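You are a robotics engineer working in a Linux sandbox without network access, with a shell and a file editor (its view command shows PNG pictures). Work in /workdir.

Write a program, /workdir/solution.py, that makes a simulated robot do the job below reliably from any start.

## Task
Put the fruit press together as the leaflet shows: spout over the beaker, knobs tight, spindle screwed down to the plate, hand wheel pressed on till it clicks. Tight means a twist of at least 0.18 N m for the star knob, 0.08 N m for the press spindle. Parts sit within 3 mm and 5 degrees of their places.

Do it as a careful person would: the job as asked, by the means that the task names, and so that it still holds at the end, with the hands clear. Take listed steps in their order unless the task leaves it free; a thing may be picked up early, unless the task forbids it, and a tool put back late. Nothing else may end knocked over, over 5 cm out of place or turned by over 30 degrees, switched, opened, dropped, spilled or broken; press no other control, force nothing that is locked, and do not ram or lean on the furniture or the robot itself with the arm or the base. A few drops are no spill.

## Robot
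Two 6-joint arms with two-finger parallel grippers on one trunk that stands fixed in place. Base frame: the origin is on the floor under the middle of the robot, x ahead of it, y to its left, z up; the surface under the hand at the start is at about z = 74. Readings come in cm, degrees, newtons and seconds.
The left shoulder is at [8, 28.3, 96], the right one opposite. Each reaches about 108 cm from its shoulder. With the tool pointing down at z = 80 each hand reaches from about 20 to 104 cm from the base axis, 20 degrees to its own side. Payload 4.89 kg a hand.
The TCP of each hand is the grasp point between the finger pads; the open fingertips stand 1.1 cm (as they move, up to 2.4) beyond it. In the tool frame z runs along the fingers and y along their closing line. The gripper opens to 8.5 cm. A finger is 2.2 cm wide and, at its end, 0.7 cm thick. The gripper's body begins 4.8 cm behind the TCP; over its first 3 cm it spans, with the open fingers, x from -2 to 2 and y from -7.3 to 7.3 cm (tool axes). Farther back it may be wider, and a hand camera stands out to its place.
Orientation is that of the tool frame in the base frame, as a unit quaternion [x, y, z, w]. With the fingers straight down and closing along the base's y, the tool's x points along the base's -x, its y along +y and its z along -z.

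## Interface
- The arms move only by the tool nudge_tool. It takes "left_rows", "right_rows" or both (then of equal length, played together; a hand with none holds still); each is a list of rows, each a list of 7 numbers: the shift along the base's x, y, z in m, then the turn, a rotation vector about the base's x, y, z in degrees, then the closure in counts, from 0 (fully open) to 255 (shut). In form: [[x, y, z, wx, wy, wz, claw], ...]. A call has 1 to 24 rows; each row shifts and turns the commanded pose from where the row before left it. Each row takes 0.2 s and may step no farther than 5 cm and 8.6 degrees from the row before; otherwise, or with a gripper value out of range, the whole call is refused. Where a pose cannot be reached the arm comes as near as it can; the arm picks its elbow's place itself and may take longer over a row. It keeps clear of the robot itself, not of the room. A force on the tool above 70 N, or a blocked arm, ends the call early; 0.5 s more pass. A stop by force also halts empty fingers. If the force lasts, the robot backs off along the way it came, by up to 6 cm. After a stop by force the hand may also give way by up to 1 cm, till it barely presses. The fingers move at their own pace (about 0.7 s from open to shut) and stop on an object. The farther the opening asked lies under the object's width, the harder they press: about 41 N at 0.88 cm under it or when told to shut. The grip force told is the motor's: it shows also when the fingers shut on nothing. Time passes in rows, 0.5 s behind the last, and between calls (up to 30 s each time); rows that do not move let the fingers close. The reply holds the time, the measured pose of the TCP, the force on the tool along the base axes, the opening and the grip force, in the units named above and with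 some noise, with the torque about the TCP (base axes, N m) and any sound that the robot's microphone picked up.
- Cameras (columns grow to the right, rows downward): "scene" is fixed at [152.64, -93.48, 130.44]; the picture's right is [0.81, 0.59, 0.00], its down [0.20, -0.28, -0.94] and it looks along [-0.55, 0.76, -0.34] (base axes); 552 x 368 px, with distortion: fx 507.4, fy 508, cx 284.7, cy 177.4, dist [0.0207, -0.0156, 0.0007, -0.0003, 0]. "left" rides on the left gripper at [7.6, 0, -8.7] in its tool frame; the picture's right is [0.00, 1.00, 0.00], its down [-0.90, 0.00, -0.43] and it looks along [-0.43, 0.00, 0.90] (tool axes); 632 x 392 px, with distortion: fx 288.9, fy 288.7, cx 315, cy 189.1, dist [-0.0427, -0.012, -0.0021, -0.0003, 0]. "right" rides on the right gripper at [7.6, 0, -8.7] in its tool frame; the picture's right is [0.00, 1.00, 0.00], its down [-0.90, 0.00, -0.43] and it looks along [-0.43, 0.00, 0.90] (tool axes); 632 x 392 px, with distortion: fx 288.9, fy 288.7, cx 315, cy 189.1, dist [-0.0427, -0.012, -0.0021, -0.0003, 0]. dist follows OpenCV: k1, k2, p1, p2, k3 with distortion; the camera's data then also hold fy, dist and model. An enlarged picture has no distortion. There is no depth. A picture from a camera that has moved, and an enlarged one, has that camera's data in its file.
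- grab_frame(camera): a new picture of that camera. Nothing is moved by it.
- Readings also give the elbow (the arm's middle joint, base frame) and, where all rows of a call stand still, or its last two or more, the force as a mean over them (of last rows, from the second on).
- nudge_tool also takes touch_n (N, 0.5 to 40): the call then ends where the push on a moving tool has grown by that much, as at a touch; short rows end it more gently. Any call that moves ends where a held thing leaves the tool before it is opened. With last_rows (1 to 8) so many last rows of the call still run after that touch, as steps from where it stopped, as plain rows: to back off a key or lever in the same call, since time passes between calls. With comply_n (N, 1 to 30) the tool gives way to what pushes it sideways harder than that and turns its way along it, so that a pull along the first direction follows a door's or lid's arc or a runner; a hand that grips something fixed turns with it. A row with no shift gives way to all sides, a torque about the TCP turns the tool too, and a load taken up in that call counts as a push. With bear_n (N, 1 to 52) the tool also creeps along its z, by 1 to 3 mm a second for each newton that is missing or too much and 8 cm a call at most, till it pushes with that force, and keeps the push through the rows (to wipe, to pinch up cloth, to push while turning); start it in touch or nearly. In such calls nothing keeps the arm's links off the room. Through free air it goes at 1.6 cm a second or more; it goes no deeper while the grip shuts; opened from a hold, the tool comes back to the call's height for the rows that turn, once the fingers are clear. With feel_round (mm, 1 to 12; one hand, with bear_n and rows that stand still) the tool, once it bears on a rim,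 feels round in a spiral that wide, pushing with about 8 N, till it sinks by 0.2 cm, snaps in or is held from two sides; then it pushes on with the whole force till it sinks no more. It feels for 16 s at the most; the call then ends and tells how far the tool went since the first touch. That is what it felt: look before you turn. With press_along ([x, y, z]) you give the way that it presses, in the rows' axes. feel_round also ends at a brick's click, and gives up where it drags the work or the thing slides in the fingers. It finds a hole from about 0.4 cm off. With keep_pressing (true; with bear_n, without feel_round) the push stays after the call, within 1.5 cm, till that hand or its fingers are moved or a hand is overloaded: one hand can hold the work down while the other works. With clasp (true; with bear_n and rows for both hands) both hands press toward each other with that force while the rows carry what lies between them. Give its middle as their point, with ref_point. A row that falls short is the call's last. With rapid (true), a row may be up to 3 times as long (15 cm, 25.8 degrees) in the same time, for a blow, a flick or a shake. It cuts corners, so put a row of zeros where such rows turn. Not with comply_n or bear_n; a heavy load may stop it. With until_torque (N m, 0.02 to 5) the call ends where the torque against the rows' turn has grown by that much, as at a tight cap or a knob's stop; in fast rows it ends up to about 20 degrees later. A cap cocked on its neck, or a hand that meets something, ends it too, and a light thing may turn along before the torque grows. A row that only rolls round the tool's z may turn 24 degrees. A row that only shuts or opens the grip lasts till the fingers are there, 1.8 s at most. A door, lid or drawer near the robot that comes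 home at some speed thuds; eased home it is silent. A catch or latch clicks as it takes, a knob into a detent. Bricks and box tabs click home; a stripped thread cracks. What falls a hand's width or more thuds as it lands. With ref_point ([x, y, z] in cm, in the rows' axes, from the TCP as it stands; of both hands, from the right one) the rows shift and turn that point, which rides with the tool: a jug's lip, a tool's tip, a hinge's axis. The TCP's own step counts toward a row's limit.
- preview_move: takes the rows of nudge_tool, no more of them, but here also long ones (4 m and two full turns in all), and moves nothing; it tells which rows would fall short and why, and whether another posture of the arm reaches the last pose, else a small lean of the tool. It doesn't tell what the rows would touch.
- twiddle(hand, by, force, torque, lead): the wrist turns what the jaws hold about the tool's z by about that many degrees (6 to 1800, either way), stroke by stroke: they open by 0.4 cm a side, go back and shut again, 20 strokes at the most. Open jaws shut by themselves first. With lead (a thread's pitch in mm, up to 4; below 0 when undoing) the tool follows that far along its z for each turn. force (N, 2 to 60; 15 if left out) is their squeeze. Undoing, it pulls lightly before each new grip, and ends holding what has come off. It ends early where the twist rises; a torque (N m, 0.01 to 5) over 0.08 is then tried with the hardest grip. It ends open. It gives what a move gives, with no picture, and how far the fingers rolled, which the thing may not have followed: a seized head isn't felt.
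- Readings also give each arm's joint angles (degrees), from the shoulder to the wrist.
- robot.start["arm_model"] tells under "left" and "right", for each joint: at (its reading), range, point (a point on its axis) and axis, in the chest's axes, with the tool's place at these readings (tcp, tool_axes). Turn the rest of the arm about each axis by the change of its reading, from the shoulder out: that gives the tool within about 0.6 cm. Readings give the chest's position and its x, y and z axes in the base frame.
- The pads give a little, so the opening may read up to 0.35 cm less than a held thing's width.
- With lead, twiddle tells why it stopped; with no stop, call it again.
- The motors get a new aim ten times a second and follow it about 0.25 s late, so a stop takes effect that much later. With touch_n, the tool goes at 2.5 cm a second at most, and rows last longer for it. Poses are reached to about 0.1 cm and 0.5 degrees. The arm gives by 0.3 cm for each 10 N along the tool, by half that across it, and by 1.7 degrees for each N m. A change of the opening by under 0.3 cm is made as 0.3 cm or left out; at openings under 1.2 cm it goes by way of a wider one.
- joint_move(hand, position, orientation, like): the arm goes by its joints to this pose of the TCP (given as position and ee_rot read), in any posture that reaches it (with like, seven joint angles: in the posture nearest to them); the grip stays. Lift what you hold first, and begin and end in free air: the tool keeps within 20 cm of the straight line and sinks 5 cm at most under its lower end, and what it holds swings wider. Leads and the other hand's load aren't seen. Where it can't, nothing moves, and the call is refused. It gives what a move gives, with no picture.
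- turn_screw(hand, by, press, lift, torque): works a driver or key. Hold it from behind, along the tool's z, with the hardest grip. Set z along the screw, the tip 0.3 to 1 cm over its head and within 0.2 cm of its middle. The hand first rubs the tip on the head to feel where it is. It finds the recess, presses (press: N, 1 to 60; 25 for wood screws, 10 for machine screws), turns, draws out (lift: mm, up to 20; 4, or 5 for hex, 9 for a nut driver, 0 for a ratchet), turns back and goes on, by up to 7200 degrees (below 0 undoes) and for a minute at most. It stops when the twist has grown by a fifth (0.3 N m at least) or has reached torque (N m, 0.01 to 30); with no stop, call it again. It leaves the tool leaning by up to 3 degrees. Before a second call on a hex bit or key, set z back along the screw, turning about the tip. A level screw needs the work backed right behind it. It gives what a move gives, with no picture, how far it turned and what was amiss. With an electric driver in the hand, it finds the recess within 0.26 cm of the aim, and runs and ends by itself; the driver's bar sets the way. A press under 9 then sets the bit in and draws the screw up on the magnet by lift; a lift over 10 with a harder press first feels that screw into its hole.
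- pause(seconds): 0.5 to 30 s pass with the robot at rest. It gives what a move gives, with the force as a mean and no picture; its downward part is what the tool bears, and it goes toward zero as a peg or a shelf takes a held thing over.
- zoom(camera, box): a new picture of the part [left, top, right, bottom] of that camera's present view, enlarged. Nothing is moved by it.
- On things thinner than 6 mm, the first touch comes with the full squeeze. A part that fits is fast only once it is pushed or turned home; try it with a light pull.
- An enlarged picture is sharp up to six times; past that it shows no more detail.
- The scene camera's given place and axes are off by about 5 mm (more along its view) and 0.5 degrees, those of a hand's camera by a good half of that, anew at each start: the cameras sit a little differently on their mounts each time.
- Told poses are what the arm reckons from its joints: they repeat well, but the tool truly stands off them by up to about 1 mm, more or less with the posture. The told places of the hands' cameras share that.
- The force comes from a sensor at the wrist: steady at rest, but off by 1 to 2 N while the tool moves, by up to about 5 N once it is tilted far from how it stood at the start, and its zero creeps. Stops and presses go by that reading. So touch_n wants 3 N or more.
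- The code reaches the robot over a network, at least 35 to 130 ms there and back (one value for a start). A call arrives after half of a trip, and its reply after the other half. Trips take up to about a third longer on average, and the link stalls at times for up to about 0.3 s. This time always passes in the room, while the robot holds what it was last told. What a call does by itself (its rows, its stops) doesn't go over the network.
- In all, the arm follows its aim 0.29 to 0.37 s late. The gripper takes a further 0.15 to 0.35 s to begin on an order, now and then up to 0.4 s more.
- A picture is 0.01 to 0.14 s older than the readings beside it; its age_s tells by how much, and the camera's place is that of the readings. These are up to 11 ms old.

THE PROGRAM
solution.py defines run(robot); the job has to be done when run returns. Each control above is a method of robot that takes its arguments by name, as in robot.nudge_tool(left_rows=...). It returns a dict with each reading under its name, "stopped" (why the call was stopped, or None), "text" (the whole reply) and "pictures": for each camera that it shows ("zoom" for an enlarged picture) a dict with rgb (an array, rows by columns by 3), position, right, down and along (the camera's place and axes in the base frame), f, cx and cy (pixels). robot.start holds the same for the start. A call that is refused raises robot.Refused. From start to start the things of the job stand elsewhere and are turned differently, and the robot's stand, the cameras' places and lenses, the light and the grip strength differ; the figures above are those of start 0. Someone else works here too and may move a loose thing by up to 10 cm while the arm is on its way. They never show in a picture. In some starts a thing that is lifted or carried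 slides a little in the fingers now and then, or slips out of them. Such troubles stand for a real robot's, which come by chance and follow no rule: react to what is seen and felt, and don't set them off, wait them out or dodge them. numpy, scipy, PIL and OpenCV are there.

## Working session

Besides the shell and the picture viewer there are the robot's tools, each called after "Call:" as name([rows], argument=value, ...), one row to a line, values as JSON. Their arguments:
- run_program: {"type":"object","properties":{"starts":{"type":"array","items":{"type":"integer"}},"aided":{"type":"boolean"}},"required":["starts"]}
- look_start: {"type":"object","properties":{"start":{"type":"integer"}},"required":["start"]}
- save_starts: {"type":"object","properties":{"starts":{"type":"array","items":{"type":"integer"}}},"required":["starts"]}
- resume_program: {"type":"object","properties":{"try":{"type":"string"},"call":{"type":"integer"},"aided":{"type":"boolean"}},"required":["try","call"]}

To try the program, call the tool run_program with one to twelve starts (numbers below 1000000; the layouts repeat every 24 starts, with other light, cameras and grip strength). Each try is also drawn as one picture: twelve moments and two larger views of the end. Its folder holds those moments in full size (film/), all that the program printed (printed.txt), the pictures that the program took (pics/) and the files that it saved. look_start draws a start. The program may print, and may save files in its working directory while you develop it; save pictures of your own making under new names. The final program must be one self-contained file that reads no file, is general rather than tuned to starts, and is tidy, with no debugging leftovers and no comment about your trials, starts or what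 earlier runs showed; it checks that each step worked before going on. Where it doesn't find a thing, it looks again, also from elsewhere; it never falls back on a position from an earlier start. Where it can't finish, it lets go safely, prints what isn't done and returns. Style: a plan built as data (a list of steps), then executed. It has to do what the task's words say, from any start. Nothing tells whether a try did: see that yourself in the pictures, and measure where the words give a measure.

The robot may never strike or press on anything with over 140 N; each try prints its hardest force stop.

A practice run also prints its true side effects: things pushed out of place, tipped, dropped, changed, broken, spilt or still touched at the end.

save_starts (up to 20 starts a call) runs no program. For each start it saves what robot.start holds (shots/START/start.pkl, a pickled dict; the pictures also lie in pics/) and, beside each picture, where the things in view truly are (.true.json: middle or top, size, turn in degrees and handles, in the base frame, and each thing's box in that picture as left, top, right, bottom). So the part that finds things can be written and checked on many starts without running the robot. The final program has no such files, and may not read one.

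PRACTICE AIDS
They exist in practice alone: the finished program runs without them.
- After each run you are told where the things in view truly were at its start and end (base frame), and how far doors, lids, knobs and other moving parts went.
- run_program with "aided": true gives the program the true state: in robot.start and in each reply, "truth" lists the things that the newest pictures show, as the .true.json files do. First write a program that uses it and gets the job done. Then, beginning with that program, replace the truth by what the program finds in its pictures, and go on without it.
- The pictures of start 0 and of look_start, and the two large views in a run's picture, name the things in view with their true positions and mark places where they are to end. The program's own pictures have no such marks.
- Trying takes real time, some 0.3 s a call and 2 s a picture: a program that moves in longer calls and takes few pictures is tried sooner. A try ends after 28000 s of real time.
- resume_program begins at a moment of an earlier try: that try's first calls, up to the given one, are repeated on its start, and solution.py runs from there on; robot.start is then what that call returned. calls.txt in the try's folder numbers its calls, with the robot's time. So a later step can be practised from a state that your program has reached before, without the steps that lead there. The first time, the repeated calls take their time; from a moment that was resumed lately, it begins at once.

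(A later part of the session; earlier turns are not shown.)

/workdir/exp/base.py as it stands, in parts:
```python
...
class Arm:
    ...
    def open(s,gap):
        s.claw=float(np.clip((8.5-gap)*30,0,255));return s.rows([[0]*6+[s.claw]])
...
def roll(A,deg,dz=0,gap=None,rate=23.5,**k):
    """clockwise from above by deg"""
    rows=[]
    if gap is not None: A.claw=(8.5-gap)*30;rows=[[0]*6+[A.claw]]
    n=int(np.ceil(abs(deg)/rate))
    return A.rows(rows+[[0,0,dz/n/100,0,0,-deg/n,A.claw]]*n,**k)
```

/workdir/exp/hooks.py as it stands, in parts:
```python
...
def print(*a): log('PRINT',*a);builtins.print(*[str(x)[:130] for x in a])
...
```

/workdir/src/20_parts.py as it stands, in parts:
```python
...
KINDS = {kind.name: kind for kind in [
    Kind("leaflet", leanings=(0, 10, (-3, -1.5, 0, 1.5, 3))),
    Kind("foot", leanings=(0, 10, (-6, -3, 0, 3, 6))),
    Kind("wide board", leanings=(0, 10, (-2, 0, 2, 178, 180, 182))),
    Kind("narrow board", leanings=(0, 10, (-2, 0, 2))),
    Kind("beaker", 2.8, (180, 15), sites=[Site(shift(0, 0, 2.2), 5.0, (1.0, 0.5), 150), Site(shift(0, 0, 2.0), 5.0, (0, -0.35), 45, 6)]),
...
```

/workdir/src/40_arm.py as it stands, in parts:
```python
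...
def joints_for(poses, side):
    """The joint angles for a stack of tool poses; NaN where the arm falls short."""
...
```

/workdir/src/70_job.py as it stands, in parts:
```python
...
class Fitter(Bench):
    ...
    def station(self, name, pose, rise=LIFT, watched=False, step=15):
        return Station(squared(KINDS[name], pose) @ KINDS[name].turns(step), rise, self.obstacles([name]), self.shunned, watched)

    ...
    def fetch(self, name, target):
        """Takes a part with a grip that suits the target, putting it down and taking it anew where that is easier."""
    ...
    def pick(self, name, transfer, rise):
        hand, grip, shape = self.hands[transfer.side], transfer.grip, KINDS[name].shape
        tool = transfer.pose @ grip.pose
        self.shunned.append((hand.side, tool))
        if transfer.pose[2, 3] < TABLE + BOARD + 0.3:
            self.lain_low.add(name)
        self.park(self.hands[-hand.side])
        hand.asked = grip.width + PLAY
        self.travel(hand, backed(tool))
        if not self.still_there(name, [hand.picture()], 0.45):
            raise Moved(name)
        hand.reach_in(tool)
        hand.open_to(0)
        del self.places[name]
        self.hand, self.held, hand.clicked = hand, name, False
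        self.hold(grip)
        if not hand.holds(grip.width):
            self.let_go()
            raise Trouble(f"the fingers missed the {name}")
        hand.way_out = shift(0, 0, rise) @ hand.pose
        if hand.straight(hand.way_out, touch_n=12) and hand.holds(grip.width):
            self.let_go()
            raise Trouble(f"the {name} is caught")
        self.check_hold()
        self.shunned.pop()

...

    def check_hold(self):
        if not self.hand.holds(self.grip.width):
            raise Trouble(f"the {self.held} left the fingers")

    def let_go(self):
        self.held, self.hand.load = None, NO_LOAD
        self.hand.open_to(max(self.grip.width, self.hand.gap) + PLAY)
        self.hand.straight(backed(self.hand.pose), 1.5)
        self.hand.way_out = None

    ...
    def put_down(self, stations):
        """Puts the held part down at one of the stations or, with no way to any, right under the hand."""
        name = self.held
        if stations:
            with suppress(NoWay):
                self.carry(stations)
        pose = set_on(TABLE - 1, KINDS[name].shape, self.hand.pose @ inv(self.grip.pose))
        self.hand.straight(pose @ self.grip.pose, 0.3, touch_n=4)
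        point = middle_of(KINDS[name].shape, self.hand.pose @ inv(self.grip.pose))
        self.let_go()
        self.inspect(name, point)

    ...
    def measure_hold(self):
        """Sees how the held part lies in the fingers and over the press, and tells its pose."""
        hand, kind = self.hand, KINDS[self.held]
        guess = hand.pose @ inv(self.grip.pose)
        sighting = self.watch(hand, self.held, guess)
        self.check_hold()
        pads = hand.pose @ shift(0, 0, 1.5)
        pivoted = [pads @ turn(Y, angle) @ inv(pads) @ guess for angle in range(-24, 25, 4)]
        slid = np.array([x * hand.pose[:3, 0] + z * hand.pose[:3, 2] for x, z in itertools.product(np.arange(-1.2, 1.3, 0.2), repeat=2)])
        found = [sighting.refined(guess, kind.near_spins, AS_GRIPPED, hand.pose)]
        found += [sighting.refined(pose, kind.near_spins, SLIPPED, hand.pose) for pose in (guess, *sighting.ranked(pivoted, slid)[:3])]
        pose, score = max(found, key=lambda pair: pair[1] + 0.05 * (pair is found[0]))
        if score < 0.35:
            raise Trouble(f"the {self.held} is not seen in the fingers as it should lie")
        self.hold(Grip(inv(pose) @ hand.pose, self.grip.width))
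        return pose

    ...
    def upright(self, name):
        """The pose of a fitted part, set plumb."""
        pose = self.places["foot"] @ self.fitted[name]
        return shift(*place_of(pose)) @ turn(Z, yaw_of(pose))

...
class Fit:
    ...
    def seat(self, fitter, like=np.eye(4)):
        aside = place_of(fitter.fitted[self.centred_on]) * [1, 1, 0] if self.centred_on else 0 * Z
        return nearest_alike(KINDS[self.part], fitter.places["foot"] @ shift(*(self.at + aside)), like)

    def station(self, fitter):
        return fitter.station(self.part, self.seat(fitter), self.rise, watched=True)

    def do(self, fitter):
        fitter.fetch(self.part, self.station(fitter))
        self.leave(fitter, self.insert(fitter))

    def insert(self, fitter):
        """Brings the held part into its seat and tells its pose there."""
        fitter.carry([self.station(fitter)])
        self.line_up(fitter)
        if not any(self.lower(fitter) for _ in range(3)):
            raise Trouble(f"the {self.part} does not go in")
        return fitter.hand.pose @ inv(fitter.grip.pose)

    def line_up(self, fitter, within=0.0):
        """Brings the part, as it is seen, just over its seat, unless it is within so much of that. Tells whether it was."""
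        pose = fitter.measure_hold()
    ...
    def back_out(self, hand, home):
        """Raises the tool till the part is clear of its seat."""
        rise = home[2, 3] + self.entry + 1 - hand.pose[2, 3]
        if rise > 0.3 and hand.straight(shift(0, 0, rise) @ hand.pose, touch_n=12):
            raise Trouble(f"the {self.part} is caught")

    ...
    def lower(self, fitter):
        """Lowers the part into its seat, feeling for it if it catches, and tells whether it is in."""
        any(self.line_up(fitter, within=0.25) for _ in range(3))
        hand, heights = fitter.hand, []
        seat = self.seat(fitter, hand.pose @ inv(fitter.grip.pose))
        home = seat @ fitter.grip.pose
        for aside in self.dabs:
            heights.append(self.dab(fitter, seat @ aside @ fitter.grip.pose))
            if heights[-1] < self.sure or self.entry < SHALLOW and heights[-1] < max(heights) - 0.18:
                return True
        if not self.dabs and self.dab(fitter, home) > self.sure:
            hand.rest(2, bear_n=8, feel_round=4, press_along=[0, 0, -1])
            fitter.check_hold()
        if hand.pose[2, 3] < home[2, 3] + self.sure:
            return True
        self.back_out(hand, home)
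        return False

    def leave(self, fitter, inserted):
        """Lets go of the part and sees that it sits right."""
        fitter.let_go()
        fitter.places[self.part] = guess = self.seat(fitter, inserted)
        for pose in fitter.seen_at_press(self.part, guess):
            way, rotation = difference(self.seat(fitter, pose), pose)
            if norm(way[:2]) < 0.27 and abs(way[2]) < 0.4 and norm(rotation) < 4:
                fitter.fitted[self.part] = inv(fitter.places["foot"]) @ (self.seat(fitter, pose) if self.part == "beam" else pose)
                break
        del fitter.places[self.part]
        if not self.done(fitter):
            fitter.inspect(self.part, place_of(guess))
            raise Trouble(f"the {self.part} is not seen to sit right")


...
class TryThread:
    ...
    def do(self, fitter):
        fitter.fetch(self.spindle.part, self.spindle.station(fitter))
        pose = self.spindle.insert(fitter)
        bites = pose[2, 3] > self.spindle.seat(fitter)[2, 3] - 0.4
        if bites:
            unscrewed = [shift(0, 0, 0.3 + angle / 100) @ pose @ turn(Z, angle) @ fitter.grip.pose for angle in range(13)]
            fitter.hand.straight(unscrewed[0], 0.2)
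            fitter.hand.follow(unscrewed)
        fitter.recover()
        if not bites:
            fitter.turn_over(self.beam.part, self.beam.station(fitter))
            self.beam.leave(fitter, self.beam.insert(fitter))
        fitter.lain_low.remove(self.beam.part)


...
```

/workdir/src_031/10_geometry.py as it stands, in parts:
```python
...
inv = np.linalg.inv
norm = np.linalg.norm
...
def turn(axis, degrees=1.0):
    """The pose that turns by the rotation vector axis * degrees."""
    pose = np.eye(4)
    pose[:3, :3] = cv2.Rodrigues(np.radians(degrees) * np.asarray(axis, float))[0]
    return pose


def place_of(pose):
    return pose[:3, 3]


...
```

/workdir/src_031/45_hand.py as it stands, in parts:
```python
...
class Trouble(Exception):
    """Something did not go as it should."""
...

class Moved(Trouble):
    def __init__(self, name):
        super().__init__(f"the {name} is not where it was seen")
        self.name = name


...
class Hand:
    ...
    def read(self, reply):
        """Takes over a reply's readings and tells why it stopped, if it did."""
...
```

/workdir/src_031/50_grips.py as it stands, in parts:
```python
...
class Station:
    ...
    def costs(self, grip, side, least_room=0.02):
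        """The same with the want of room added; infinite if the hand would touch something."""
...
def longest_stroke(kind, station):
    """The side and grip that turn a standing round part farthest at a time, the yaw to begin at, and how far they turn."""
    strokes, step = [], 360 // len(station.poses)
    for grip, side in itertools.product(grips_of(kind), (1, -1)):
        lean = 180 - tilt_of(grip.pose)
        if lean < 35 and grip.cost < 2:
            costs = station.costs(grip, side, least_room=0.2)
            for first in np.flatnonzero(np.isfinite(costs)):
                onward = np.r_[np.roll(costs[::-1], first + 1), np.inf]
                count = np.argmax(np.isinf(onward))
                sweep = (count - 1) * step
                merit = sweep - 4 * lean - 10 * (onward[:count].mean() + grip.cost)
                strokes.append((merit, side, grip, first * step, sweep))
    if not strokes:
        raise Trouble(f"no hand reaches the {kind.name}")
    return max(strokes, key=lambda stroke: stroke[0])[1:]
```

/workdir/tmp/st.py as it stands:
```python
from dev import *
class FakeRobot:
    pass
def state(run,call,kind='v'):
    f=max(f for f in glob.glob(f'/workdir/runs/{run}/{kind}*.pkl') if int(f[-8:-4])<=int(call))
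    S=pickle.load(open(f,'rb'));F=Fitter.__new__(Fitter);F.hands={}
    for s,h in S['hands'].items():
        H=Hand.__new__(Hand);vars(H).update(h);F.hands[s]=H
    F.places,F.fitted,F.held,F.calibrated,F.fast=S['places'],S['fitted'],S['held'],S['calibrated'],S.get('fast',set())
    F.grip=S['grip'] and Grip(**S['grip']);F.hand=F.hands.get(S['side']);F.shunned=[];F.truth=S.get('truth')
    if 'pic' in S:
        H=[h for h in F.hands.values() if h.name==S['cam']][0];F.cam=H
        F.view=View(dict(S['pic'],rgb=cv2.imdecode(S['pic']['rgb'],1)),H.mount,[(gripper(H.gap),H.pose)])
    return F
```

View /workdir/tmp/m.png

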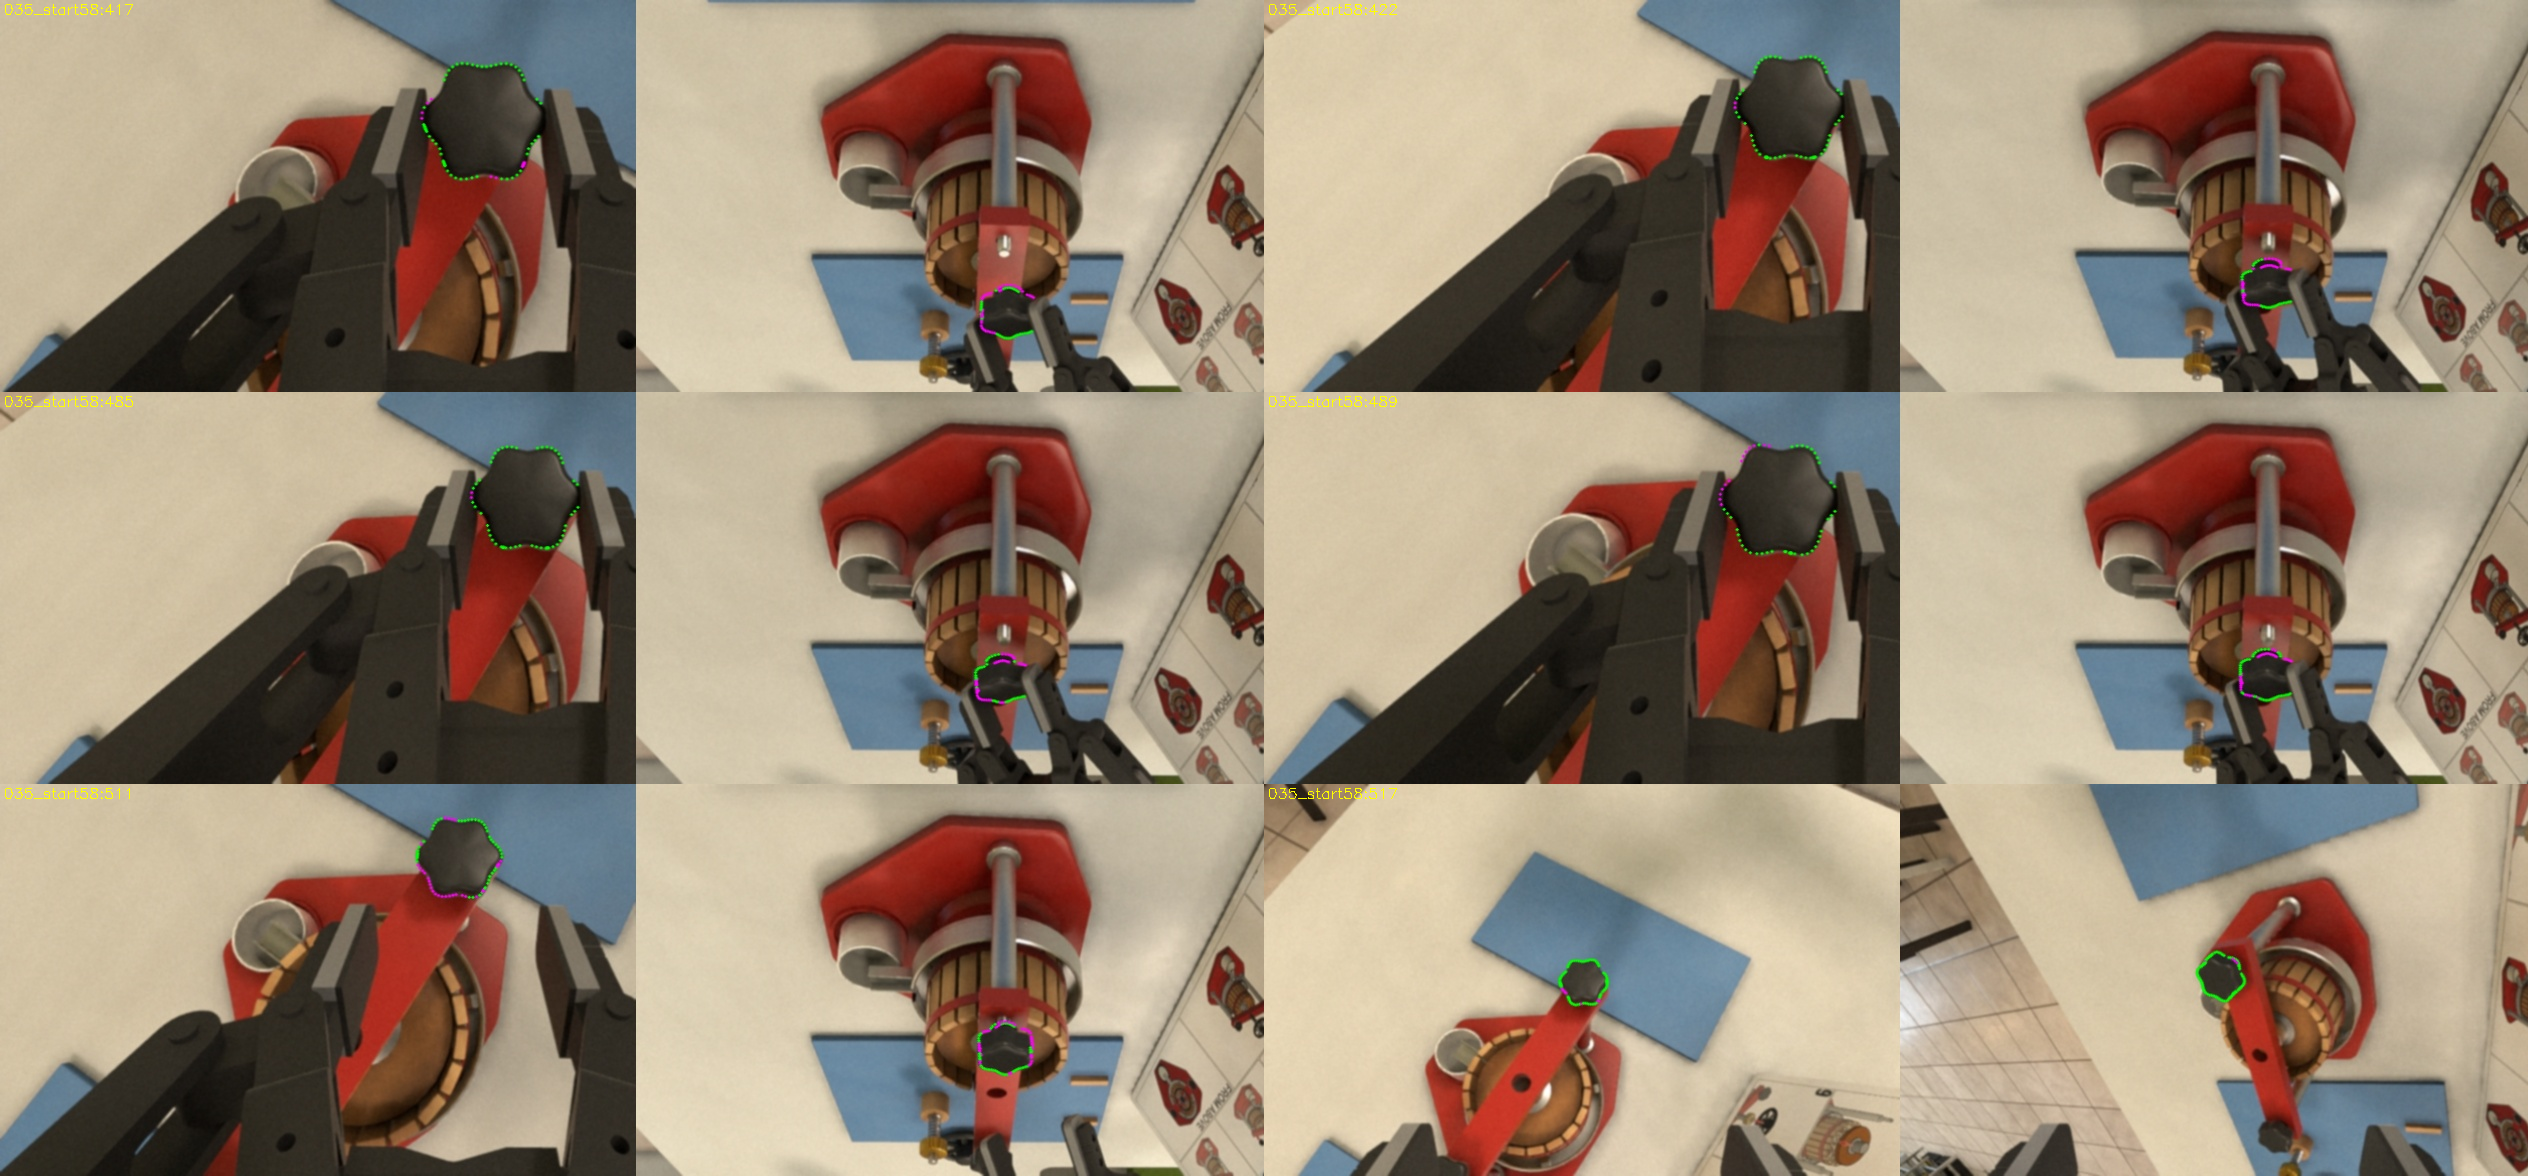

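```bash
cd /workdir && cp -r src src_035 && python3 - <<'EOF'
import re
def sub(path, a, b, n=1):
    s=open(path).read(); assert s.count(a)>=1,(path,a); 
    if n: assert s.count(a)==n,(path,a,s.count(a))
    open(path,'w').write(s.replace(a,b))
sub('src/50_grips.py','''            costs = station.costs(grip, side, least_room=0.2)
''','''            costs = station.costs(grip, side, least_room=0.2)
            rolls = joints_for(station.poses @ grip.pose, side)[:, 5]
            costs[np.abs(rolls - np.roll(rolls, 1)) > 180] = np.inf  # No stroke leads across the wrist's stop.
''')
sub('src/45_hand.py','''class Moved(Trouble):
''','''class Caught(Trouble):
    """The held part does not follow a light pull."""


class Moved(Trouble):
    """A thing has to be looked for anew."""

''')
J='src/70_job.py'
sub(J,'''            self.let_go()
            raise Trouble(f"the {name} is caught")
''','''            raise Caught(f"the {name} is caught")
''')
sub(J,'''    def check_hold(self):
''','''    def held_pose(self):
        return self.hand.pose @ inv(self.grip.pose)

    def check_hold(self):
''')
sub(J,'KINDS[name].shape, self.hand.pose @ inv(self.grip.pose))','KINDS[name].shape, self.held_pose())',2)
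sub(J,'''        hand, kind = self.hand, KINDS[self.held]
        guess = hand.pose @ inv(self.grip.pose)
''','''        hand, kind, guess = self.hand, KINDS[self.held], self.held_pose()
''')
sub(J,'''        fitter.fetch(self.part, self.station(fitter))
        self.leave(fitter, self.insert(fitter))

    def insert(self, fitter):
        """Brings the held part into its seat and tells its pose there."""
''','''        try:
            fitter.fetch(self.part, self.station(fitter))
            self.insert(fitter)
        except Caught:
            if norm(place_of(fitter.held_pose()) - place_of(self.seat(fitter))) > 1:
                raise
            self.leave(fitter, slack=2.5)  # Its thread has taken it.
        else:
            self.leave(fitter)

    def insert(self, fitter):
        """Brings the held part into its seat."""
''')
sub(J,'''does not go in")
        return fitter.hand.pose @ inv(fitter.grip.pose)
''','''does not go in")
''')
sub(J,'raise Trouble(f"the {self.part} is caught")','raise Caught(f"the {self.part} is caught")')
sub(J,'self.seat(fitter, hand.pose @ inv(fitter.grip.pose))','self.seat(fitter, fitter.held_pose())')
sub(J,'''    def leave(self, fitter, inserted):
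        """Lets go of the part and sees that it sits right."""
        fitter.let_go()
        fitter.places[self.part] = guess = self.seat(fitter, inserted)
''','''    def leave(self, fitter, slack=1.0):
        """Lets go of the part and sees that it sits right."""
        fitter.places[self.part] = guess = self.seat(fitter, fitter.held_pose())
        fitter.let_go()
''')
sub(J,'if norm(way[:2]) < 0.27 and abs(way[2]) < 0.4 and norm(rotation) < 4:','if max(norm(way[:2]) / 0.27, abs(way[2]) / 0.4, norm(rotation) / 4) < slack:')
sub(J,'''        pose = self.spindle.insert(fitter)
''','''        self.spindle.insert(fitter)
        pose = fitter.held_pose()
''')
sub(J,'''            self.beam.leave(fitter, self.beam.insert(fitter))
''','''            self.beam.insert(fitter)
            self.beam.leave(fitter)
''')
EOF
sh mk.sh; cat mk.sh; cat tmp/dev.py 2>/dev/null | head -20; grep -n "spins" src/20_parts.py src/35_search.py; sed -n 1,200p src/35_search.py | grep -n "class Sighting" 
```

```text
cd /workdir && cat src/*.py exp/hooks.py > solution.py && (cd tmp && python -c "import sys;sys.path.insert(0,'..');import solution")
import glob,pickle,sys,time,json,os
sys.path.insert(0,'/workdir/tmp')
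from mont import mont
exec(''.join(open(f).read() for f in sorted(glob.glob('/workdir/src/*.py'))))
np.set_printoptions(precision=3,suppress=True,linewidth=200)
NAMES={'foot':'fruit press foot','beaker':'juice beaker','pan':'juice pan','basket':'press basket','plate':'pressing plate','beam':'cross beam','knob':'star knob','spindle':'press spindle','wheel':'hand wheel'}
def draw(view,items,sc=1,im=None):
    im=cv2.resize(np.clip(view.rgb,0,255).astype(np.uint8)[...,::-1],None,fx=sc,fy=sc,interpolation=cv2.INTER_CUBIC).copy()
    for shape,pose in items:
        t=Trace(view,shape,pose,0.1,[i for i in items if i[1] is not pose])
        px,_=view.project(apply(pose,t.points));h=t.hits(pose)
        for p,k in zip(px,h):
            cv2.circle(im,tuple(int(v) for v in np.round(((p+.5)*sc-.5)*16)),20,(0,255,0) if k>.5 else (255,0,255),-1,cv2.LINE_AA,4)
    return im
def desc(p): return f"{place_of(p)} yaw {yaw_of(p):.2f} tilt {tilt_of(p):.2f}"
def dims(shape,obs,reach=0.15):
    """obs: list of (view,pose). per wall: dr, dlow, dhigh"""
    for i,w in enumerate(shape.walls):
        A=[];b=[];W=[]
        for v,pose in obs:
src/20_parts.py:140:    spins: tuple = (0,)
src/20_parts.py:151:    def near_spins(self):
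src/20_parts.py:152:        return [spin for spin in self.spins if abs(spin) <= 12 or self.period < 360]
src/35_search.py:201:    def refined(self, pose, spins, spread, axes=np.eye(4)):
src/35_search.py:202:        """The pose, turned about its own axis by the best of the spins and fitted, and its score."""
src/35_search.py:203:        pose = max((pose @ turn(Z, spin) for spin in spins), key=self.evidence)
src/35_search.py:209:        return max([self.refined(pose, kind.spins, LEVEL) for pose in poses[:2]], key=likeliness)
src/35_search.py:216:        found = [self.refined(pose, kind.spins, ANY_WAY) for pose in poses[:6]]
182:class Sighting:
```

```bash
cd /workdir && cat src/30_vision.py src/35_search.py
```

```text
# ---------------------------------------------------------------- fitting shapes to pictures

EDGE_DOUBT = 0.12
ANY_WAY = (1, 1, 1, 20, 20, 20)
LEVEL = (1, 1, 0.05, 0.02, 0.02, 20)


def contrast(a, b):
    return (a - b) / (a + b + 12)


TINTS = {
    "red": lambda r, g, b: 1.5 * contrast(r, g),
    "wood": lambda r, g, b: contrast(r, b),
    "brass": lambda r, g, b: contrast(g, b),
    "steel": lambda r, g, b: contrast(b, r),
    "blue": lambda r, g, b: contrast(b, r),
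    "dark": lambda r, g, b: -0.7 * np.log(np.maximum(r, b) + 12),
}


class View:
    """An undistorted picture, the pose of its camera and the (shape, pose) pairs that hide things in it."""

    def __init__(self, picture, mount=np.eye(4), screens=()):
        self.rgb = cv2.GaussianBlur(picture["rgb"].astype(np.float32), (0, 0), 0.8)
        self.f, self.centre = picture["f"], np.array([picture["cx"], picture["cy"]])
        self.size = np.array(self.rgb.shape[1::-1])
        axes = np.array([picture["right"], picture["down"], picture["along"]]).T
        self.told = shift(*picture["position"]) @ turn(Rotation.from_matrix(axes).as_rotvec(degrees=True))
        self.pose = self.told @ mount
        self.screens = list(screens)

    def project(self, points):
        """Pixels and depths of points."""
        local = (points - place_of(self.pose)) @ self.pose[:3, :3]
        depth = np.maximum(local[..., 2], 1e-3)
        return self.centre + self.f * local[..., :2] / depth[..., None], depth

    def frame(self, points, radius):
        """The box in the picture that holds balls round the points."""
        pixels, depths = self.project(np.atleast_2d(points))
        half = self.f * radius / depths[:, None]
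        pixels = np.clip(pixels, 20, self.size - 20)
        return np.r_[np.maximum((pixels - half).min(0), 0), np.minimum((pixels + half).max(0), self.size)]

    def shows(self, pixels, margin=3):
        return ((pixels >= margin) & (pixels < self.size - margin)).all(-1)

    def sample(self, pixels):
        pixels = pixels.astype(np.float32)
        return cv2.remap(self.rgb, pixels[..., 0], pixels[..., 1], cv2.INTER_LINEAR, borderMode=cv2.BORDER_REPLICATE)

    def hidden(self, points, screens=()):
        return Shape(members=[*self.screens, *screens]).blocks(points, place_of(self.pose))

    def open_pixels(self, screens):
        """Which pixels look down to the table past all screens."""
        pixels = np.stack(np.meshgrid(*(np.arange(2, size, 4) for size in self.size)), -1)
        rays = np.dstack([(pixels - self.centre) / self.f, np.ones(pixels.shape[:2])]) @ self.pose[:3, :3].T
        points = place_of(self.pose) + rays * (TABLE + 0.5 - self.pose[2, 3]) / np.minimum(rays[..., 2:], -0.05)
        hidden = self.hidden(points.reshape(-1, 3), screens).reshape(pixels.shape[:2])
        return cv2.resize(ndimage.binary_dilation(hidden).astype(np.uint8), self.size, interpolation=cv2.INTER_NEAREST) == 0


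class Trace:
    """The visible edge points of a posed shape, each paired with an edge in the picture within reach."""

    def __init__(self, view, shape, pose, reach, screens=()):
        eye = apply(inv(pose), place_of(view.pose))
        points, across, walls = (np.concatenate(column) for column in zip(*shape.edges(eye)))
        pixels, depth = view.project(apply(pose, points))
        beside = apply(pose, points + 0.05 * across + 0.1 * unit(eye - points))
        shown = view.shows(pixels) & (depth > 3) & ~view.hidden(beside, [(shape, pose), *screens])
        self.view, self.points, self.walls = view, points[shown], walls[shown]
        self.normals = unit(view.project(beside[shown])[0] - pixels[shown])
        self.scale = depth[shown] / view.f
        self.targets, self.strength = pixels[shown], np.zeros(shown.sum())
        if reach and shown.any():
            self.search(reach)

    def search(self, reach):
        span = np.maximum(reach / self.scale, 2.5)[:, None]
        steps = np.arange(-int(np.median(span)) - 3, int(np.median(span)) + 4)
        profile = self.view.sample(self.targets[:, None] + steps[:, None] * self.normals[:, None])
        slope = norm(np.gradient(np.log(profile + 25), axis=1), axis=2)
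        for wall in set(self.walls):
            if wall.colour:
                own = self.walls == wall
                slope[own] = -np.gradient(TINTS[wall.colour](*np.moveaxis(profile[own], 2, 0)), axis=1)
        before, middle, after = slope[:, :-2], slope[:, 1:-1], slope[:, 2:]
        peak = np.where((middle >= before) & (middle > after) & (middle > 0.012), middle, 0)
        strength = peak / (peak + 0.03)
        best = np.arange(len(peak)), np.argmax(strength * np.exp(-(steps[1:-1] / span) ** 2), axis=1)
        bend = np.minimum(before[best] - 2 * middle[best] + after[best], -1e-6)
        offset = steps[1:-1][best[1]] + np.clip((before[best] - after[best]) / (2 * bend), -0.5, 0.5)
        self.targets = self.targets + offset[:, None] * self.normals
        self.strength = strength[best]

    def errors(self, pose):
        """How far, in cm, each point lies from its edge if the shape has this pose."""
        pixels, _ = self.view.project(apply(pose, self.points))
        return ((pixels - self.targets) * self.normals).sum(1) * self.scale

    def hits(self, pose):
        near = np.exp(-(self.errors(pose) / np.maximum(0.06, 1.2 * self.scale)) ** 2)
        return near * np.minimum(1, 2 * self.strength)


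def robust_step(errors, strength, width, count, prior=None):
    """One Gauss-Newton step for errors(step), with outliers played down and prior(step) as a weak pull."""
    def linearise(function):
        base = function(np.zeros(count))
        return np.stack([function(1e-3 * e) - base for e in np.eye(count)], 1) / 1e-3, base

    slopes, base = linearise(errors)
    weight = np.sqrt(strength / (1 + (base / width) ** 2)) / EDGE_DOUBT
    slopes, base = slopes * weight[:, None], base * weight
    if prior:
        more_slopes, more = linearise(prior)
        slopes, base = np.r_[slopes, more_slopes], np.r_[base, more]
    return -np.linalg.solve(slopes.T @ slopes + 1e-3 * np.eye(count), slopes.T @ base)


def stepped(pose, step):
    """The pose shifted by step[:3] and turned on the spot by the rotation vector step[3:]."""
    return put_at(turn(step[3:]) @ pose, place_of(pose) + step[:3])


def fit(views, shape, guess, spread, farthest, screens=(), axes=np.eye(4)):
    """The pose that lays the shape's edges on the pictures' edges, and the share of them that are met.

    spread tells how far the guess may be off, along and about the axes; farthest, how far away edges are sought.
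    """
    pose = guess
    for reach in np.geomspace(farthest, 0.08, 6 + int(4 * farthest)):
        traces = [Trace(view, shape, pose, reach, screens) for view in views]
        strength = np.concatenate([trace.strength for trace in traces])
        if len(strength) < 12:
            return pose, 0.0
        for _ in range(2):
            def errors(step):
                moved = stepped(pose, step)
                return np.concatenate([trace.errors(moved) for trace in traces])

            def prior(step):
                return ((difference(guess, pose) + step.reshape(2, 3)) @ axes[:3, :3]).ravel() / spread

            pose = stepped(pose, robust_step(errors, strength, reach / 2, 6, prior))
    return pose, float(np.concatenate([trace.hits(pose) for trace in traces]).mean())


def calibrate(views, shape, pose):
    """How the camera truly sits on its mount, and the pose of a shape on the table, from several views of it."""
    mount = np.eye(4)
    for reach in 1.6, 1.2, 0.9, 0.7, 0.5, 0.35, 0.25, 0.18, 0.12, 0.12:
        traces = [Trace(view, shape, pose, reach) for view in views]

        def errors(step):
            for view in views:
                view.pose = view.told @ stepped(mount, step[:6])
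            return np.concatenate([trace.errors(stepped(pose, step[6:])) for trace in traces])

        def prior(step):
            moved = stepped(pose, step[6:])
            return np.r_[np.concatenate(difference(np.eye(4), stepped(mount, step[:6]))) / 0.4,
                         (moved[2, 3] - TABLE) / 0.03, moved[2, :2] / 0.001]

        for _ in range(2):
            step = robust_step(errors, np.concatenate([trace.strength for trace in traces]), reach / 2, 12, prior)
            errors(step)
            mount, pose = stepped(mount, step[:6]), stepped(pose, step[6:])
    return mount, pose, float(np.concatenate([trace.hits(pose) for trace in traces]).mean())

# ---------------------------------------------------------------- finding things

# Middle and half width of log(red / green), log(green / blue) and log(brightness), against the table's white.
COLOURS = {
    "red": ((0.95, 0.04, -0.4), (0.68, 0.25, 1.3)),
    "wood": ((0.32, 0.42, -0.2), (0.17, 0.22, 0.6)),
    "brass": ((0.24, 1.2, -0.5), (0.22, 0.55, 1.0)),
    "blue": ((-0.32, -0.32, -0.4), (0.2, 0.22, 0.8)),
    "dark": ((-0.02, -0.04, -1.9), (0.25, 0.3, 1.1)),
    "grey": ((0.0, 0.0, -0.6), (0.08, 0.1, 0.42)),
    "pale": ((0.0, 0.0, 0.0), (0.14, 0.22, 0.85)),
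}


def ring(radius, height, count=12, at=(0.0, 0.0)):
    angle = np.arange(count) * 2 * np.pi / count
    return np.c_[at[0] + radius * np.cos(angle), at[1] + radius * np.sin(angle), np.full(count, height)]


def beside(outline, distance, height):
    points, normals = outline
    return np.c_[points + distance * normals, np.full(len(points), height)]


def patch(colour, outline, height, margin):
    return [(colour, beside(outline, -margin, height)), ("not " + colour, beside(outline, margin, height))]


def printed(*places):
    return apply(LEAFLET_FACE, np.c_[np.array(places), np.zeros(len(places))])


# By what a thing is picked out: the turns to try, and groups of points with the colour that each has.
MARKS = {
    "leaflet": (range(0, 360, 4), [
        ("red", printed((-14.8, 20.1), (-5, 19.8), (-2, 23.8), (5.5, 20), (15.5, 19.8), (-4, 10.6), (6, 10.6),
                        (16, 10.6), (-17, 1), (-2, 1.5), (10, 5.3), (15.5, 5.3))),
        ("pale", printed(*itertools.product((-8.7, 1.2, 8.8, 18.6), (13, 22)), (-7.5, 3), (3, 3), (7, 3), (18.5, 3)))]),
    "foot": (range(0, 360, 4), patch("red", polygon(FOOT_CORNERS, 3, 0.7), 1.0, 0.7)
             + [("not red", np.array([(x, y, 1.5) for x, y in POSTS]))]),
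    "wide board": (range(0, 360, 3), patch("blue", rectangle((-11, 11), (-15.5, 15.5), step=3, spare=1), 0.5, 0.8)
                   + [("not blue", ring(1.0, 3, 8, HOLDER))]),
    "narrow board": (range(0, 180, 3), patch("blue", rectangle((-7.5, 7.5), (-15.5, 15.5), step=3, spare=1), 0.5, 0.8)),
    "beam": (range(0, 180, 3), patch("red", rectangle((-10, 10), (-1.5, 1.5), step=2, spare=0.9), 2.6, 0.9)),
    "beaker": ([0], [("edge", ring(2.45, 3.8, 24)), ("pale", ring(2.0, 3.8)), ("grey", ring(1.2, 3.8))]),
    "pan": ([0], [("edge", ring(6.45, 3.4, 36)), ("pale", ring(4, 2)), ("not edge", ring(3, 2))]),
    "basket": ([0], [("wood", ring(5, 7.7, 24)), ("edge", ring(2.2, 5.5)), ("not wood", ring(7.5, 4))]),
    "plate": ([0], [("wood", ring(3.7, 1.6, 16)), ("not wood", ring(5.4, 1.6, 16)), ("not wood", ring(0.7, 3.8))]),
    "wheel": ([0], [("dark", ring(3.5, 1.4, 24)), ("edge", ring(2.4, 1.4, 25)), ("not dark", ring(4.9, 1.4))]),
    "knob": ([0], [("dark", ring(0.8, 2)), ("not dark", ring(2.7, 2)), ("not dark", ring(3.6, 1.4))]),
    "spindle": ([0], [("brass", ring(0.5, 2.3))]),
    "standing spindle": ([0], [("brass", ring(1.0, 7.4))]),
}


def colours_in(view):
    """How well each pixel matches each of COLOURS, and last whether it lies on an edge."""
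    light = np.log(view.rgb + 4)
    features = np.dstack([light[..., 0] - light[..., 1], light[..., 1] - light[..., 2], light.max(2)])
    some = features[::4, ::4].reshape(-1, 3)
    white = np.array([0.07, 0.13, np.percentile(some[:, 2], 85)])
    plain = some[(np.abs(some - white) < (0.15, 0.12, 0.4)).all(1)]
    if len(plain) > 200:
        white[:2] = np.median(plain[:, :2], axis=0)
    layers = [1 / (1 + (((features - white - middle) / width) ** 2).sum(2) ** 4) for middle, width in COLOURS.values()]
    slope = np.hypot(*np.gradient(np.log(view.rgb + 25), axis=(0, 1))).max(2)
    return np.dstack([layer.astype(np.float16) for layer in (*layers, slope ** 2 / (slope ** 2 + 0.025 ** 2))])


class Chart:
    """The colours over a square of the table, pooled from several views."""

    CELL = 0.4

    def __init__(self, views, centre, half, screens=()):
        steps = np.arange(-half, half, self.CELL)
        self.cells = np.stack(np.meshgrid(centre[0] + steps, centre[1] + steps, TABLE, indexing="ij"), -1)[:, :, 0]
        self.views = [(view, colours_in(view), view.open_pixels(screens)) for view in views]
        self.layers = {}

    def layer(self, height):
        if height not in self.layers:
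            total, count = 0.0, 0.15
            for view, colours, open_pixels in self.views:
                pixels, _ = view.project(self.cells + height * Z)
                column, row = np.clip(np.round(pixels), 0, view.size - 1).astype(int).transpose(2, 0, 1)
                seen = (view.shows(pixels) & open_pixels[row, column])[..., None]
                total, count = total + seen * colours[row, column], count + seen
            self.layers[height] = dict(zip([*COLOURS, "edge"], np.moveaxis(total / count, 2, 0).astype(np.float32)))
        return self.layers[height]

    def match(self, colour, points):
        """For each cell, the share of points round it that have the colour."""
        size, total = len(self.cells), 0.0
        for x, y, z in points:
            move = np.float32([[1, 0, -y / self.CELL], [0, 1, -x / self.CELL]])
            total = total + cv2.warpAffine(self.layer(round(z, 1))[colour.split()[-1]], move, (size, size))
        return 1 - total / len(points) if colour.startswith("not") else total / len(points)

    def spots(self, name, count, floor=0):
        """The likeliest (pose, score) pairs of a thing that rests this high over the table, the best first."""
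        yaws, groups = MARKS[name]
        scores = np.array([np.prod([self.match(colour, apply(turn(Z, yaw), points + floor * Z))
                                    for colour, points in groups], axis=0) for yaw in yaws])
        best, found = scores.max(0), []
        for _ in range(count):
            cell = np.unravel_index(best.argmax(), best.shape)
            pose = shift(*(self.cells[cell] + floor * Z)) @ turn(Z, yaws[scores[:, *cell].argmax()])
            found.append((pose, float(best[cell])))
            best[norm(self.cells - self.cells[cell], axis=2) < 3] = 0
        return found


class EdgeMap:
    """How near each pixel round a place lies to an edge of each of sixteen directions."""

    DIRECTIONS = np.exp(2j * np.pi * np.arange(16) / 16).astype(np.complex64)

    def __init__(self, view, point):
        self.view, self.layers = view, {}
        self.scale = min(1.0, 9 * view.project(point)[1] / view.f)
        self.rgb = cv2.resize(view.rgb, None, fx=self.scale, fy=self.scale, interpolation=cv2.INTER_AREA)

    def layer(self, colour):
        if colour not in self.layers:
            shade = TINTS[colour](*np.moveaxis(self.rgb, 2, 0))[..., None] if colour else np.log(self.rgb + 25)
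            down, right = np.gradient(shade, axis=(0, 1))
            slopes = -(right + 1j * down)
            slope = np.take_along_axis(slopes, np.abs(slopes).argmax(2)[..., None], 2)[..., 0]
            way, strength = slope / (np.abs(slope) + 1e-6), 255 * np.abs(slope) ** 2 / (np.abs(slope) ** 2 + 0.03 ** 2)
            maps = []
            for direction in self.DIRECTIONS:
                agreement = (way * direction.conj()).real
                edges = strength * (np.maximum(agreement, 0) if colour else np.abs(agreement)) ** 8
                maps.append(cv2.blur(cv2.dilate(edges.astype(np.uint8), np.ones((3, 3))), (3, 3)))
            self.layers[colour] = np.dstack(maps)
        return self.layers[colour]

    def scores(self, shape, pose, offsets, screens, most=70):
        """For each offset of the pose, how many of its edge points find an edge; and how many were tried."""
        trace = Trace(self.view, shape, pose, 0, screens)
        every = slice(None, None, len(trace.points) // most + 1)
        pixels, _ = self.view.project(apply(pose, trace.points[every]) + offsets[:, None])
        column, row = np.clip(pixels * self.scale + self.scale / 2, 0, np.array(self.rgb.shape[1::-1]) - 1).astype(int).T
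        way = np.round(np.arctan2(*trace.normals[every].T[::-1]) * 8 / np.pi).astype(int)[:, None]
        colours = np.array([wall.colour or "" for wall in trace.walls[every]])
        total = np.zeros(len(offsets))
        for colour in set(colours):
            own = colours == colour
            total += self.layer(colour)[row[own], column[own], way[own]].sum(0)
        return total / 255, len(colours)


ASIDE = 0.3 * np.array(list(itertools.product(range(-5, 6), range(-5, 6), [0])))
HOPS = [sign * hop for hop in np.eye(5, 6) * (0.3, 0.3, 0.4, 5, 5, 0) for sign in (1, -1)]


def leanings(most, step, yaws=(0,)):
    """Turns that lean an upright thing in all directions, by up to most degrees."""
    for tilt in np.arange(0, most + 1, step):
        count = max(1, round(360 * np.sin(np.radians(tilt)) / step))
        for bearing, yaw in itertools.product(np.arange(count) * 360 / count, yaws):
            yield turn(Z, bearing) @ turn(Y, tilt) @ turn(Z, yaw - bearing)


def likeliness(found):
    """Ranks (pose, score) pairs: things stand upright more often than not."""
    pose, score = found
    return score * (1 - tilt_of(pose) / 900 + 0.06 * (tilt_of(pose) < 0.5))


def middle_of(shape, pose):
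    return apply(pose, shape.corners).mean(0)


def set_on(height, shape, pose):
    """The pose raised or lowered till the shape rests at a height."""
    return shift(0, 0, height - apply(pose, shape.corners)[:, 2].min()) @ pose


class Sighting:
    """Views of a thing near a point, with the screens that may hide it."""

    def __init__(self, views, shape, point, screens):
        self.views, self.shape, self.screens = views, shape, screens
        self.maps = [EdgeMap(view, point) for view in views]

    def evidence(self, pose):
        return sum(edges.scores(self.shape, pose, np.zeros((1, 3)), self.screens, 2000)[0][0] for edges in self.maps)

    def ranked(self, poses, offsets):
        """The poses, each at the best of the offsets, in the order of how well they meet edges."""
        found = []
        for pose in poses:
            totals, counts = zip(*(edges.scores(self.shape, pose, offsets, self.screens) for edges in self.maps))
            scores = sum(totals) / (sum(counts) + 5)
            found.append((shift(*offsets[scores.argmax()]) @ pose, scores.max()))
        return [pose for pose, _ in sorted(found, key=likeliness, reverse=True)]

    def refined(self, pose, spins, spread, axes=np.eye(4)):
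        """The pose, turned about its own axis by the best of the spins and fitted, and its score."""
        pose = max((pose @ turn(Z, spin) for spin in spins), key=self.evidence)
        return fit(self.views, self.shape, pose, spread, 0.4, self.screens, axes)

    def standing(self, kind, spot):
        """The pose of the thing if it stands upright near a spot, and its score."""
        poses = self.ranked([spot @ lean for lean in leanings(0, *kind.leanings[1:])], ASIDE)
        return max([self.refined(pose, kind.spins, LEVEL) for pose in poses[:2]], key=likeliness)

    def resting(self, kind, spot):
        """The pose of the thing if it rests near a spot, however it lies, and its score."""
        heights = np.arange(0, kind.perch + 0.1, BOARD / 2)
        poses = [set_on(spot[2, 3], self.shape, spot @ lean @ shift(0, 0, -kind.middle)) for lean in leanings(*kind.leanings)]
        poses = self.ranked(poses, np.concatenate([ASIDE + height * Z for height in heights]))
        found = [self.refined(pose, kind.spins, ANY_WAY) for pose in poses[:6]]
        found += [self.standing(kind, shift(0, 0, height) @ spot) for height in heights[::2]]
        best = max(found, key=likeliness)[0]
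        found += [self.refined(stepped(best, hop), [0], ANY_WAY) for hop in HOPS]
        sunk = [spot[2, 3] - apply(pose, self.shape.corners)[:, 2].min() for pose, _ in found]
        return max([(pose, score - max(0, depth - 0.35)) for (pose, score), depth in zip(found, sunk)], key=likeliness)
```

```bash
cd /workdir && diff -r src_035 src | head -120; cd tmp && cat > ls1.py <<'EOF'
from st import *
for run,call,part in (('035_start37',483,'spindle'),('035_start39',271,'first knob'),('035_start40',400,'second knob')):
    F=state(run,call,'state')
    pose=F.upright(part)
    side,grip,first,sweep=longest_stroke(KINDS[part],F.station(part,pose,rise=0))
    j=joints_for(np.array([pose@turn(Z,first-a)@grip.pose for a in np.linspace(0,sweep,6)]),side)[:,5]
    print(run,side,first,sweep,j)
EOF
python3 ls1.py; sed -n 125,178p ../src/20_parts.py
```

```text
diff -r src_035/45_hand.py src/45_hand.py
20a21,24
> class Caught(Trouble):
>     """The held part does not follow a light pull."""
> 
> 
21a26,27
>     """A thing has to be looked for anew."""
> 
diff -r src_035/50_grips.py src/50_grips.py
138a139,140
>             rolls = joints_for(station.poses @ grip.pose, side)[:, 5]
>             costs[np.abs(rolls - np.roll(rolls, 1)) > 180] = np.inf  # No stroke leads across the wrist's stop.
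diff -r src_035/70_job.py src/70_job.py
87,88c87
<             self.let_go()
<             raise Trouble(f"the {name} is caught")
---
>             raise Caught(f"the {name} is caught")
96a96,98
>     def held_pose(self):
>         return self.hand.pose @ inv(self.grip.pose)
> 
123c125
<         pose = set_on(TABLE - 1, KINDS[name].shape, self.hand.pose @ inv(self.grip.pose))
---
>         pose = set_on(TABLE - 1, KINDS[name].shape, self.held_pose())
125c127
<         point = middle_of(KINDS[name].shape, self.hand.pose @ inv(self.grip.pose))
---
>         point = middle_of(KINDS[name].shape, self.held_pose())
153,154c155
<         hand, kind = self.hand, KINDS[self.held]
<         guess = hand.pose @ inv(self.grip.pose)
---
>         hand, kind, guess = self.hand, KINDS[self.held], self.held_pose()
269,270c270,278
<         fitter.fetch(self.part, self.station(fitter))
<         self.leave(fitter, self.insert(fitter))
---
>         try:
>             fitter.fetch(self.part, self.station(fitter))
>             self.insert(fitter)
>         except Caught:
>             if norm(place_of(fitter.held_pose()) - place_of(self.seat(fitter))) > 1:
>                 raise
>             self.leave(fitter, slack=2.5)  # Its thread has taken it.
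>         else:
>             self.leave(fitter)
273c281
<         """Brings the held part into its seat and tells its pose there."""
---
>         """Brings the held part into its seat."""
278d285
<         return fitter.hand.pose @ inv(fitter.grip.pose)
296c303
<             raise Trouble(f"the {self.part} is caught")
---
>             raise Caught(f"the {self.part} is caught")
312c319
<         seat = self.seat(fitter, hand.pose @ inv(fitter.grip.pose))
---
>         seat = self.seat(fitter, fitter.held_pose())
326c333
<     def leave(self, fitter, inserted):
---
>     def leave(self, fitter, slack=1.0):
327a335
>         fitter.places[self.part] = guess = self.seat(fitter, fitter.held_pose())
329d336
<         fitter.places[self.part] = guess = self.seat(fitter, inserted)
332c339
<             if norm(way[:2]) < 0.27 and abs(way[2]) < 0.4 and norm(rotation) < 4:
---
>             if max(norm(way[:2]) / 0.27, abs(way[2]) / 0.4, norm(rotation) / 4) < slack:
356c363,364
<         pose = self.spindle.insert(fitter)
---
>         self.spindle.insert(fitter)
>         pose = fitter.held_pose()
365c373,374
<             self.beam.leave(fitter, self.beam.insert(fitter))
---
>             self.beam.insert(fitter)
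>             self.beam.leave(fitter)
035_start37 -1 255 330 [-171.61 -105.61  -39.61   26.39   92.39  158.39]
035_start39 1 150 330 [ 172.985  106.985   40.985  -25.015  -91.015 -157.015]
035_start40 -1 210 330 [-172.911 -106.911  -40.911   25.089   91.089  157.089]
    cost: float = 0.0


def rim_sites(radius, height, bearings, *grip):
    return [Site(turn(Z, bearing) @ shift(0, radius, height) @ turn(Z, flip), *grip)
            for bearing in bearings for flip in (0, 180)]


@dataclass
class Kind:
    """A kind of thing: its shape, how it may lie, the turns that leave it alike, and where to grip it."""

    name: str
    middle: float = 0.0
    leanings: tuple = (0, 10)
    spins: tuple = (0,)
    perch: float = BOARD
    period: int = 1
    rests: tuple = (0,)
    sites: list = ()

    @property
    def shape(self):
        return SHAPES[self.name]

    @property
    def near_spins(self):
        return [spin for spin in self.spins if abs(spin) <= 12 or self.period < 360]

    def turns(self, step):
        return np.array([turn(Z, yaw) for yaw in range(0, 360, max(step, self.period))])


KINDS = {kind.name: kind for kind in [
    Kind("leaflet", leanings=(0, 10, (-3, -1.5, 0, 1.5, 3))),
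    Kind("foot", leanings=(0, 10, (-6, -3, 0, 3, 6))),
    Kind("wide board", leanings=(0, 10, (-2, 0, 2, 178, 180, 182))),
    Kind("narrow board", leanings=(0, 10, (-2, 0, 2))),
    Kind("beaker", 2.8, (180, 15), sites=[Site(shift(0, 0, 2.2), 5.0, (1.0, 0.5), 150), Site(shift(0, 0, 2.0), 5.0, (0, -0.35), 45, 6)]),
    Kind("pan", 2.5, (18, 6), range(-180, 180, 2), period=360,
         sites=rim_sites(6.44, 2.0, (0, 18, -18, 72, -72, 108, -108, 157, -157), 0.45, (0.8, 0.5, 0.3), 30)),
    Kind("basket", 6.5, (18, 6), sites=rim_sites(5.02, 6.1, [0], 0.75, (1.0, 0.7), 45)),
    Kind("plate", 1.0, (180, 12), sites=[Site(shift(0, 0, 2.3), 2.58, (0.9, 0.6, 0.3), 45)]),
    Kind("beam", 1.4, (15, 5, (-4, -2, 0, 2, 4)), perch=2 * BOARD, period=180,
         sites=[Site(shift(x, 0, 0.7), 3.0, (0.9, 0.5, 0.25), 45, abs(x)) for x in (0, 2.5, -2.5, 6, -6)]),
    Kind("knob", 1.3, (180, 18, (0, 20, 40)), range(-30, 30, 6), rests=(0, 90),
         sites=[Site(shift(0, 0, 1.45), 3.5, (0.9, 0.6, 0.3), 150)]),
    Kind("spindle", 6.3, (108, 9), rests=(81,),
         sites=[Site(shift(0, 0, 6.33), 2.96, (1.0, 0.7, 0.4), 105), Site(shift(0, 0, 7.3), 2.96, (0.9,), 105, 5),
                Site(shift(0, 0, 3.2), 1.38, (0.7, 0.4), 105, 4), Site(shift(0, 0, 1.2), 1.38, (0.5,), 90, 6)]),
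    Kind("wheel", 0.8, (180, 12), sites=[Site(shift(0, 0, 2.05), 2.56, (0.8, 0.5), 30)]),
]}
KINDS["first knob"] = KINDS["second knob"] = KINDS.pop("knob")
```

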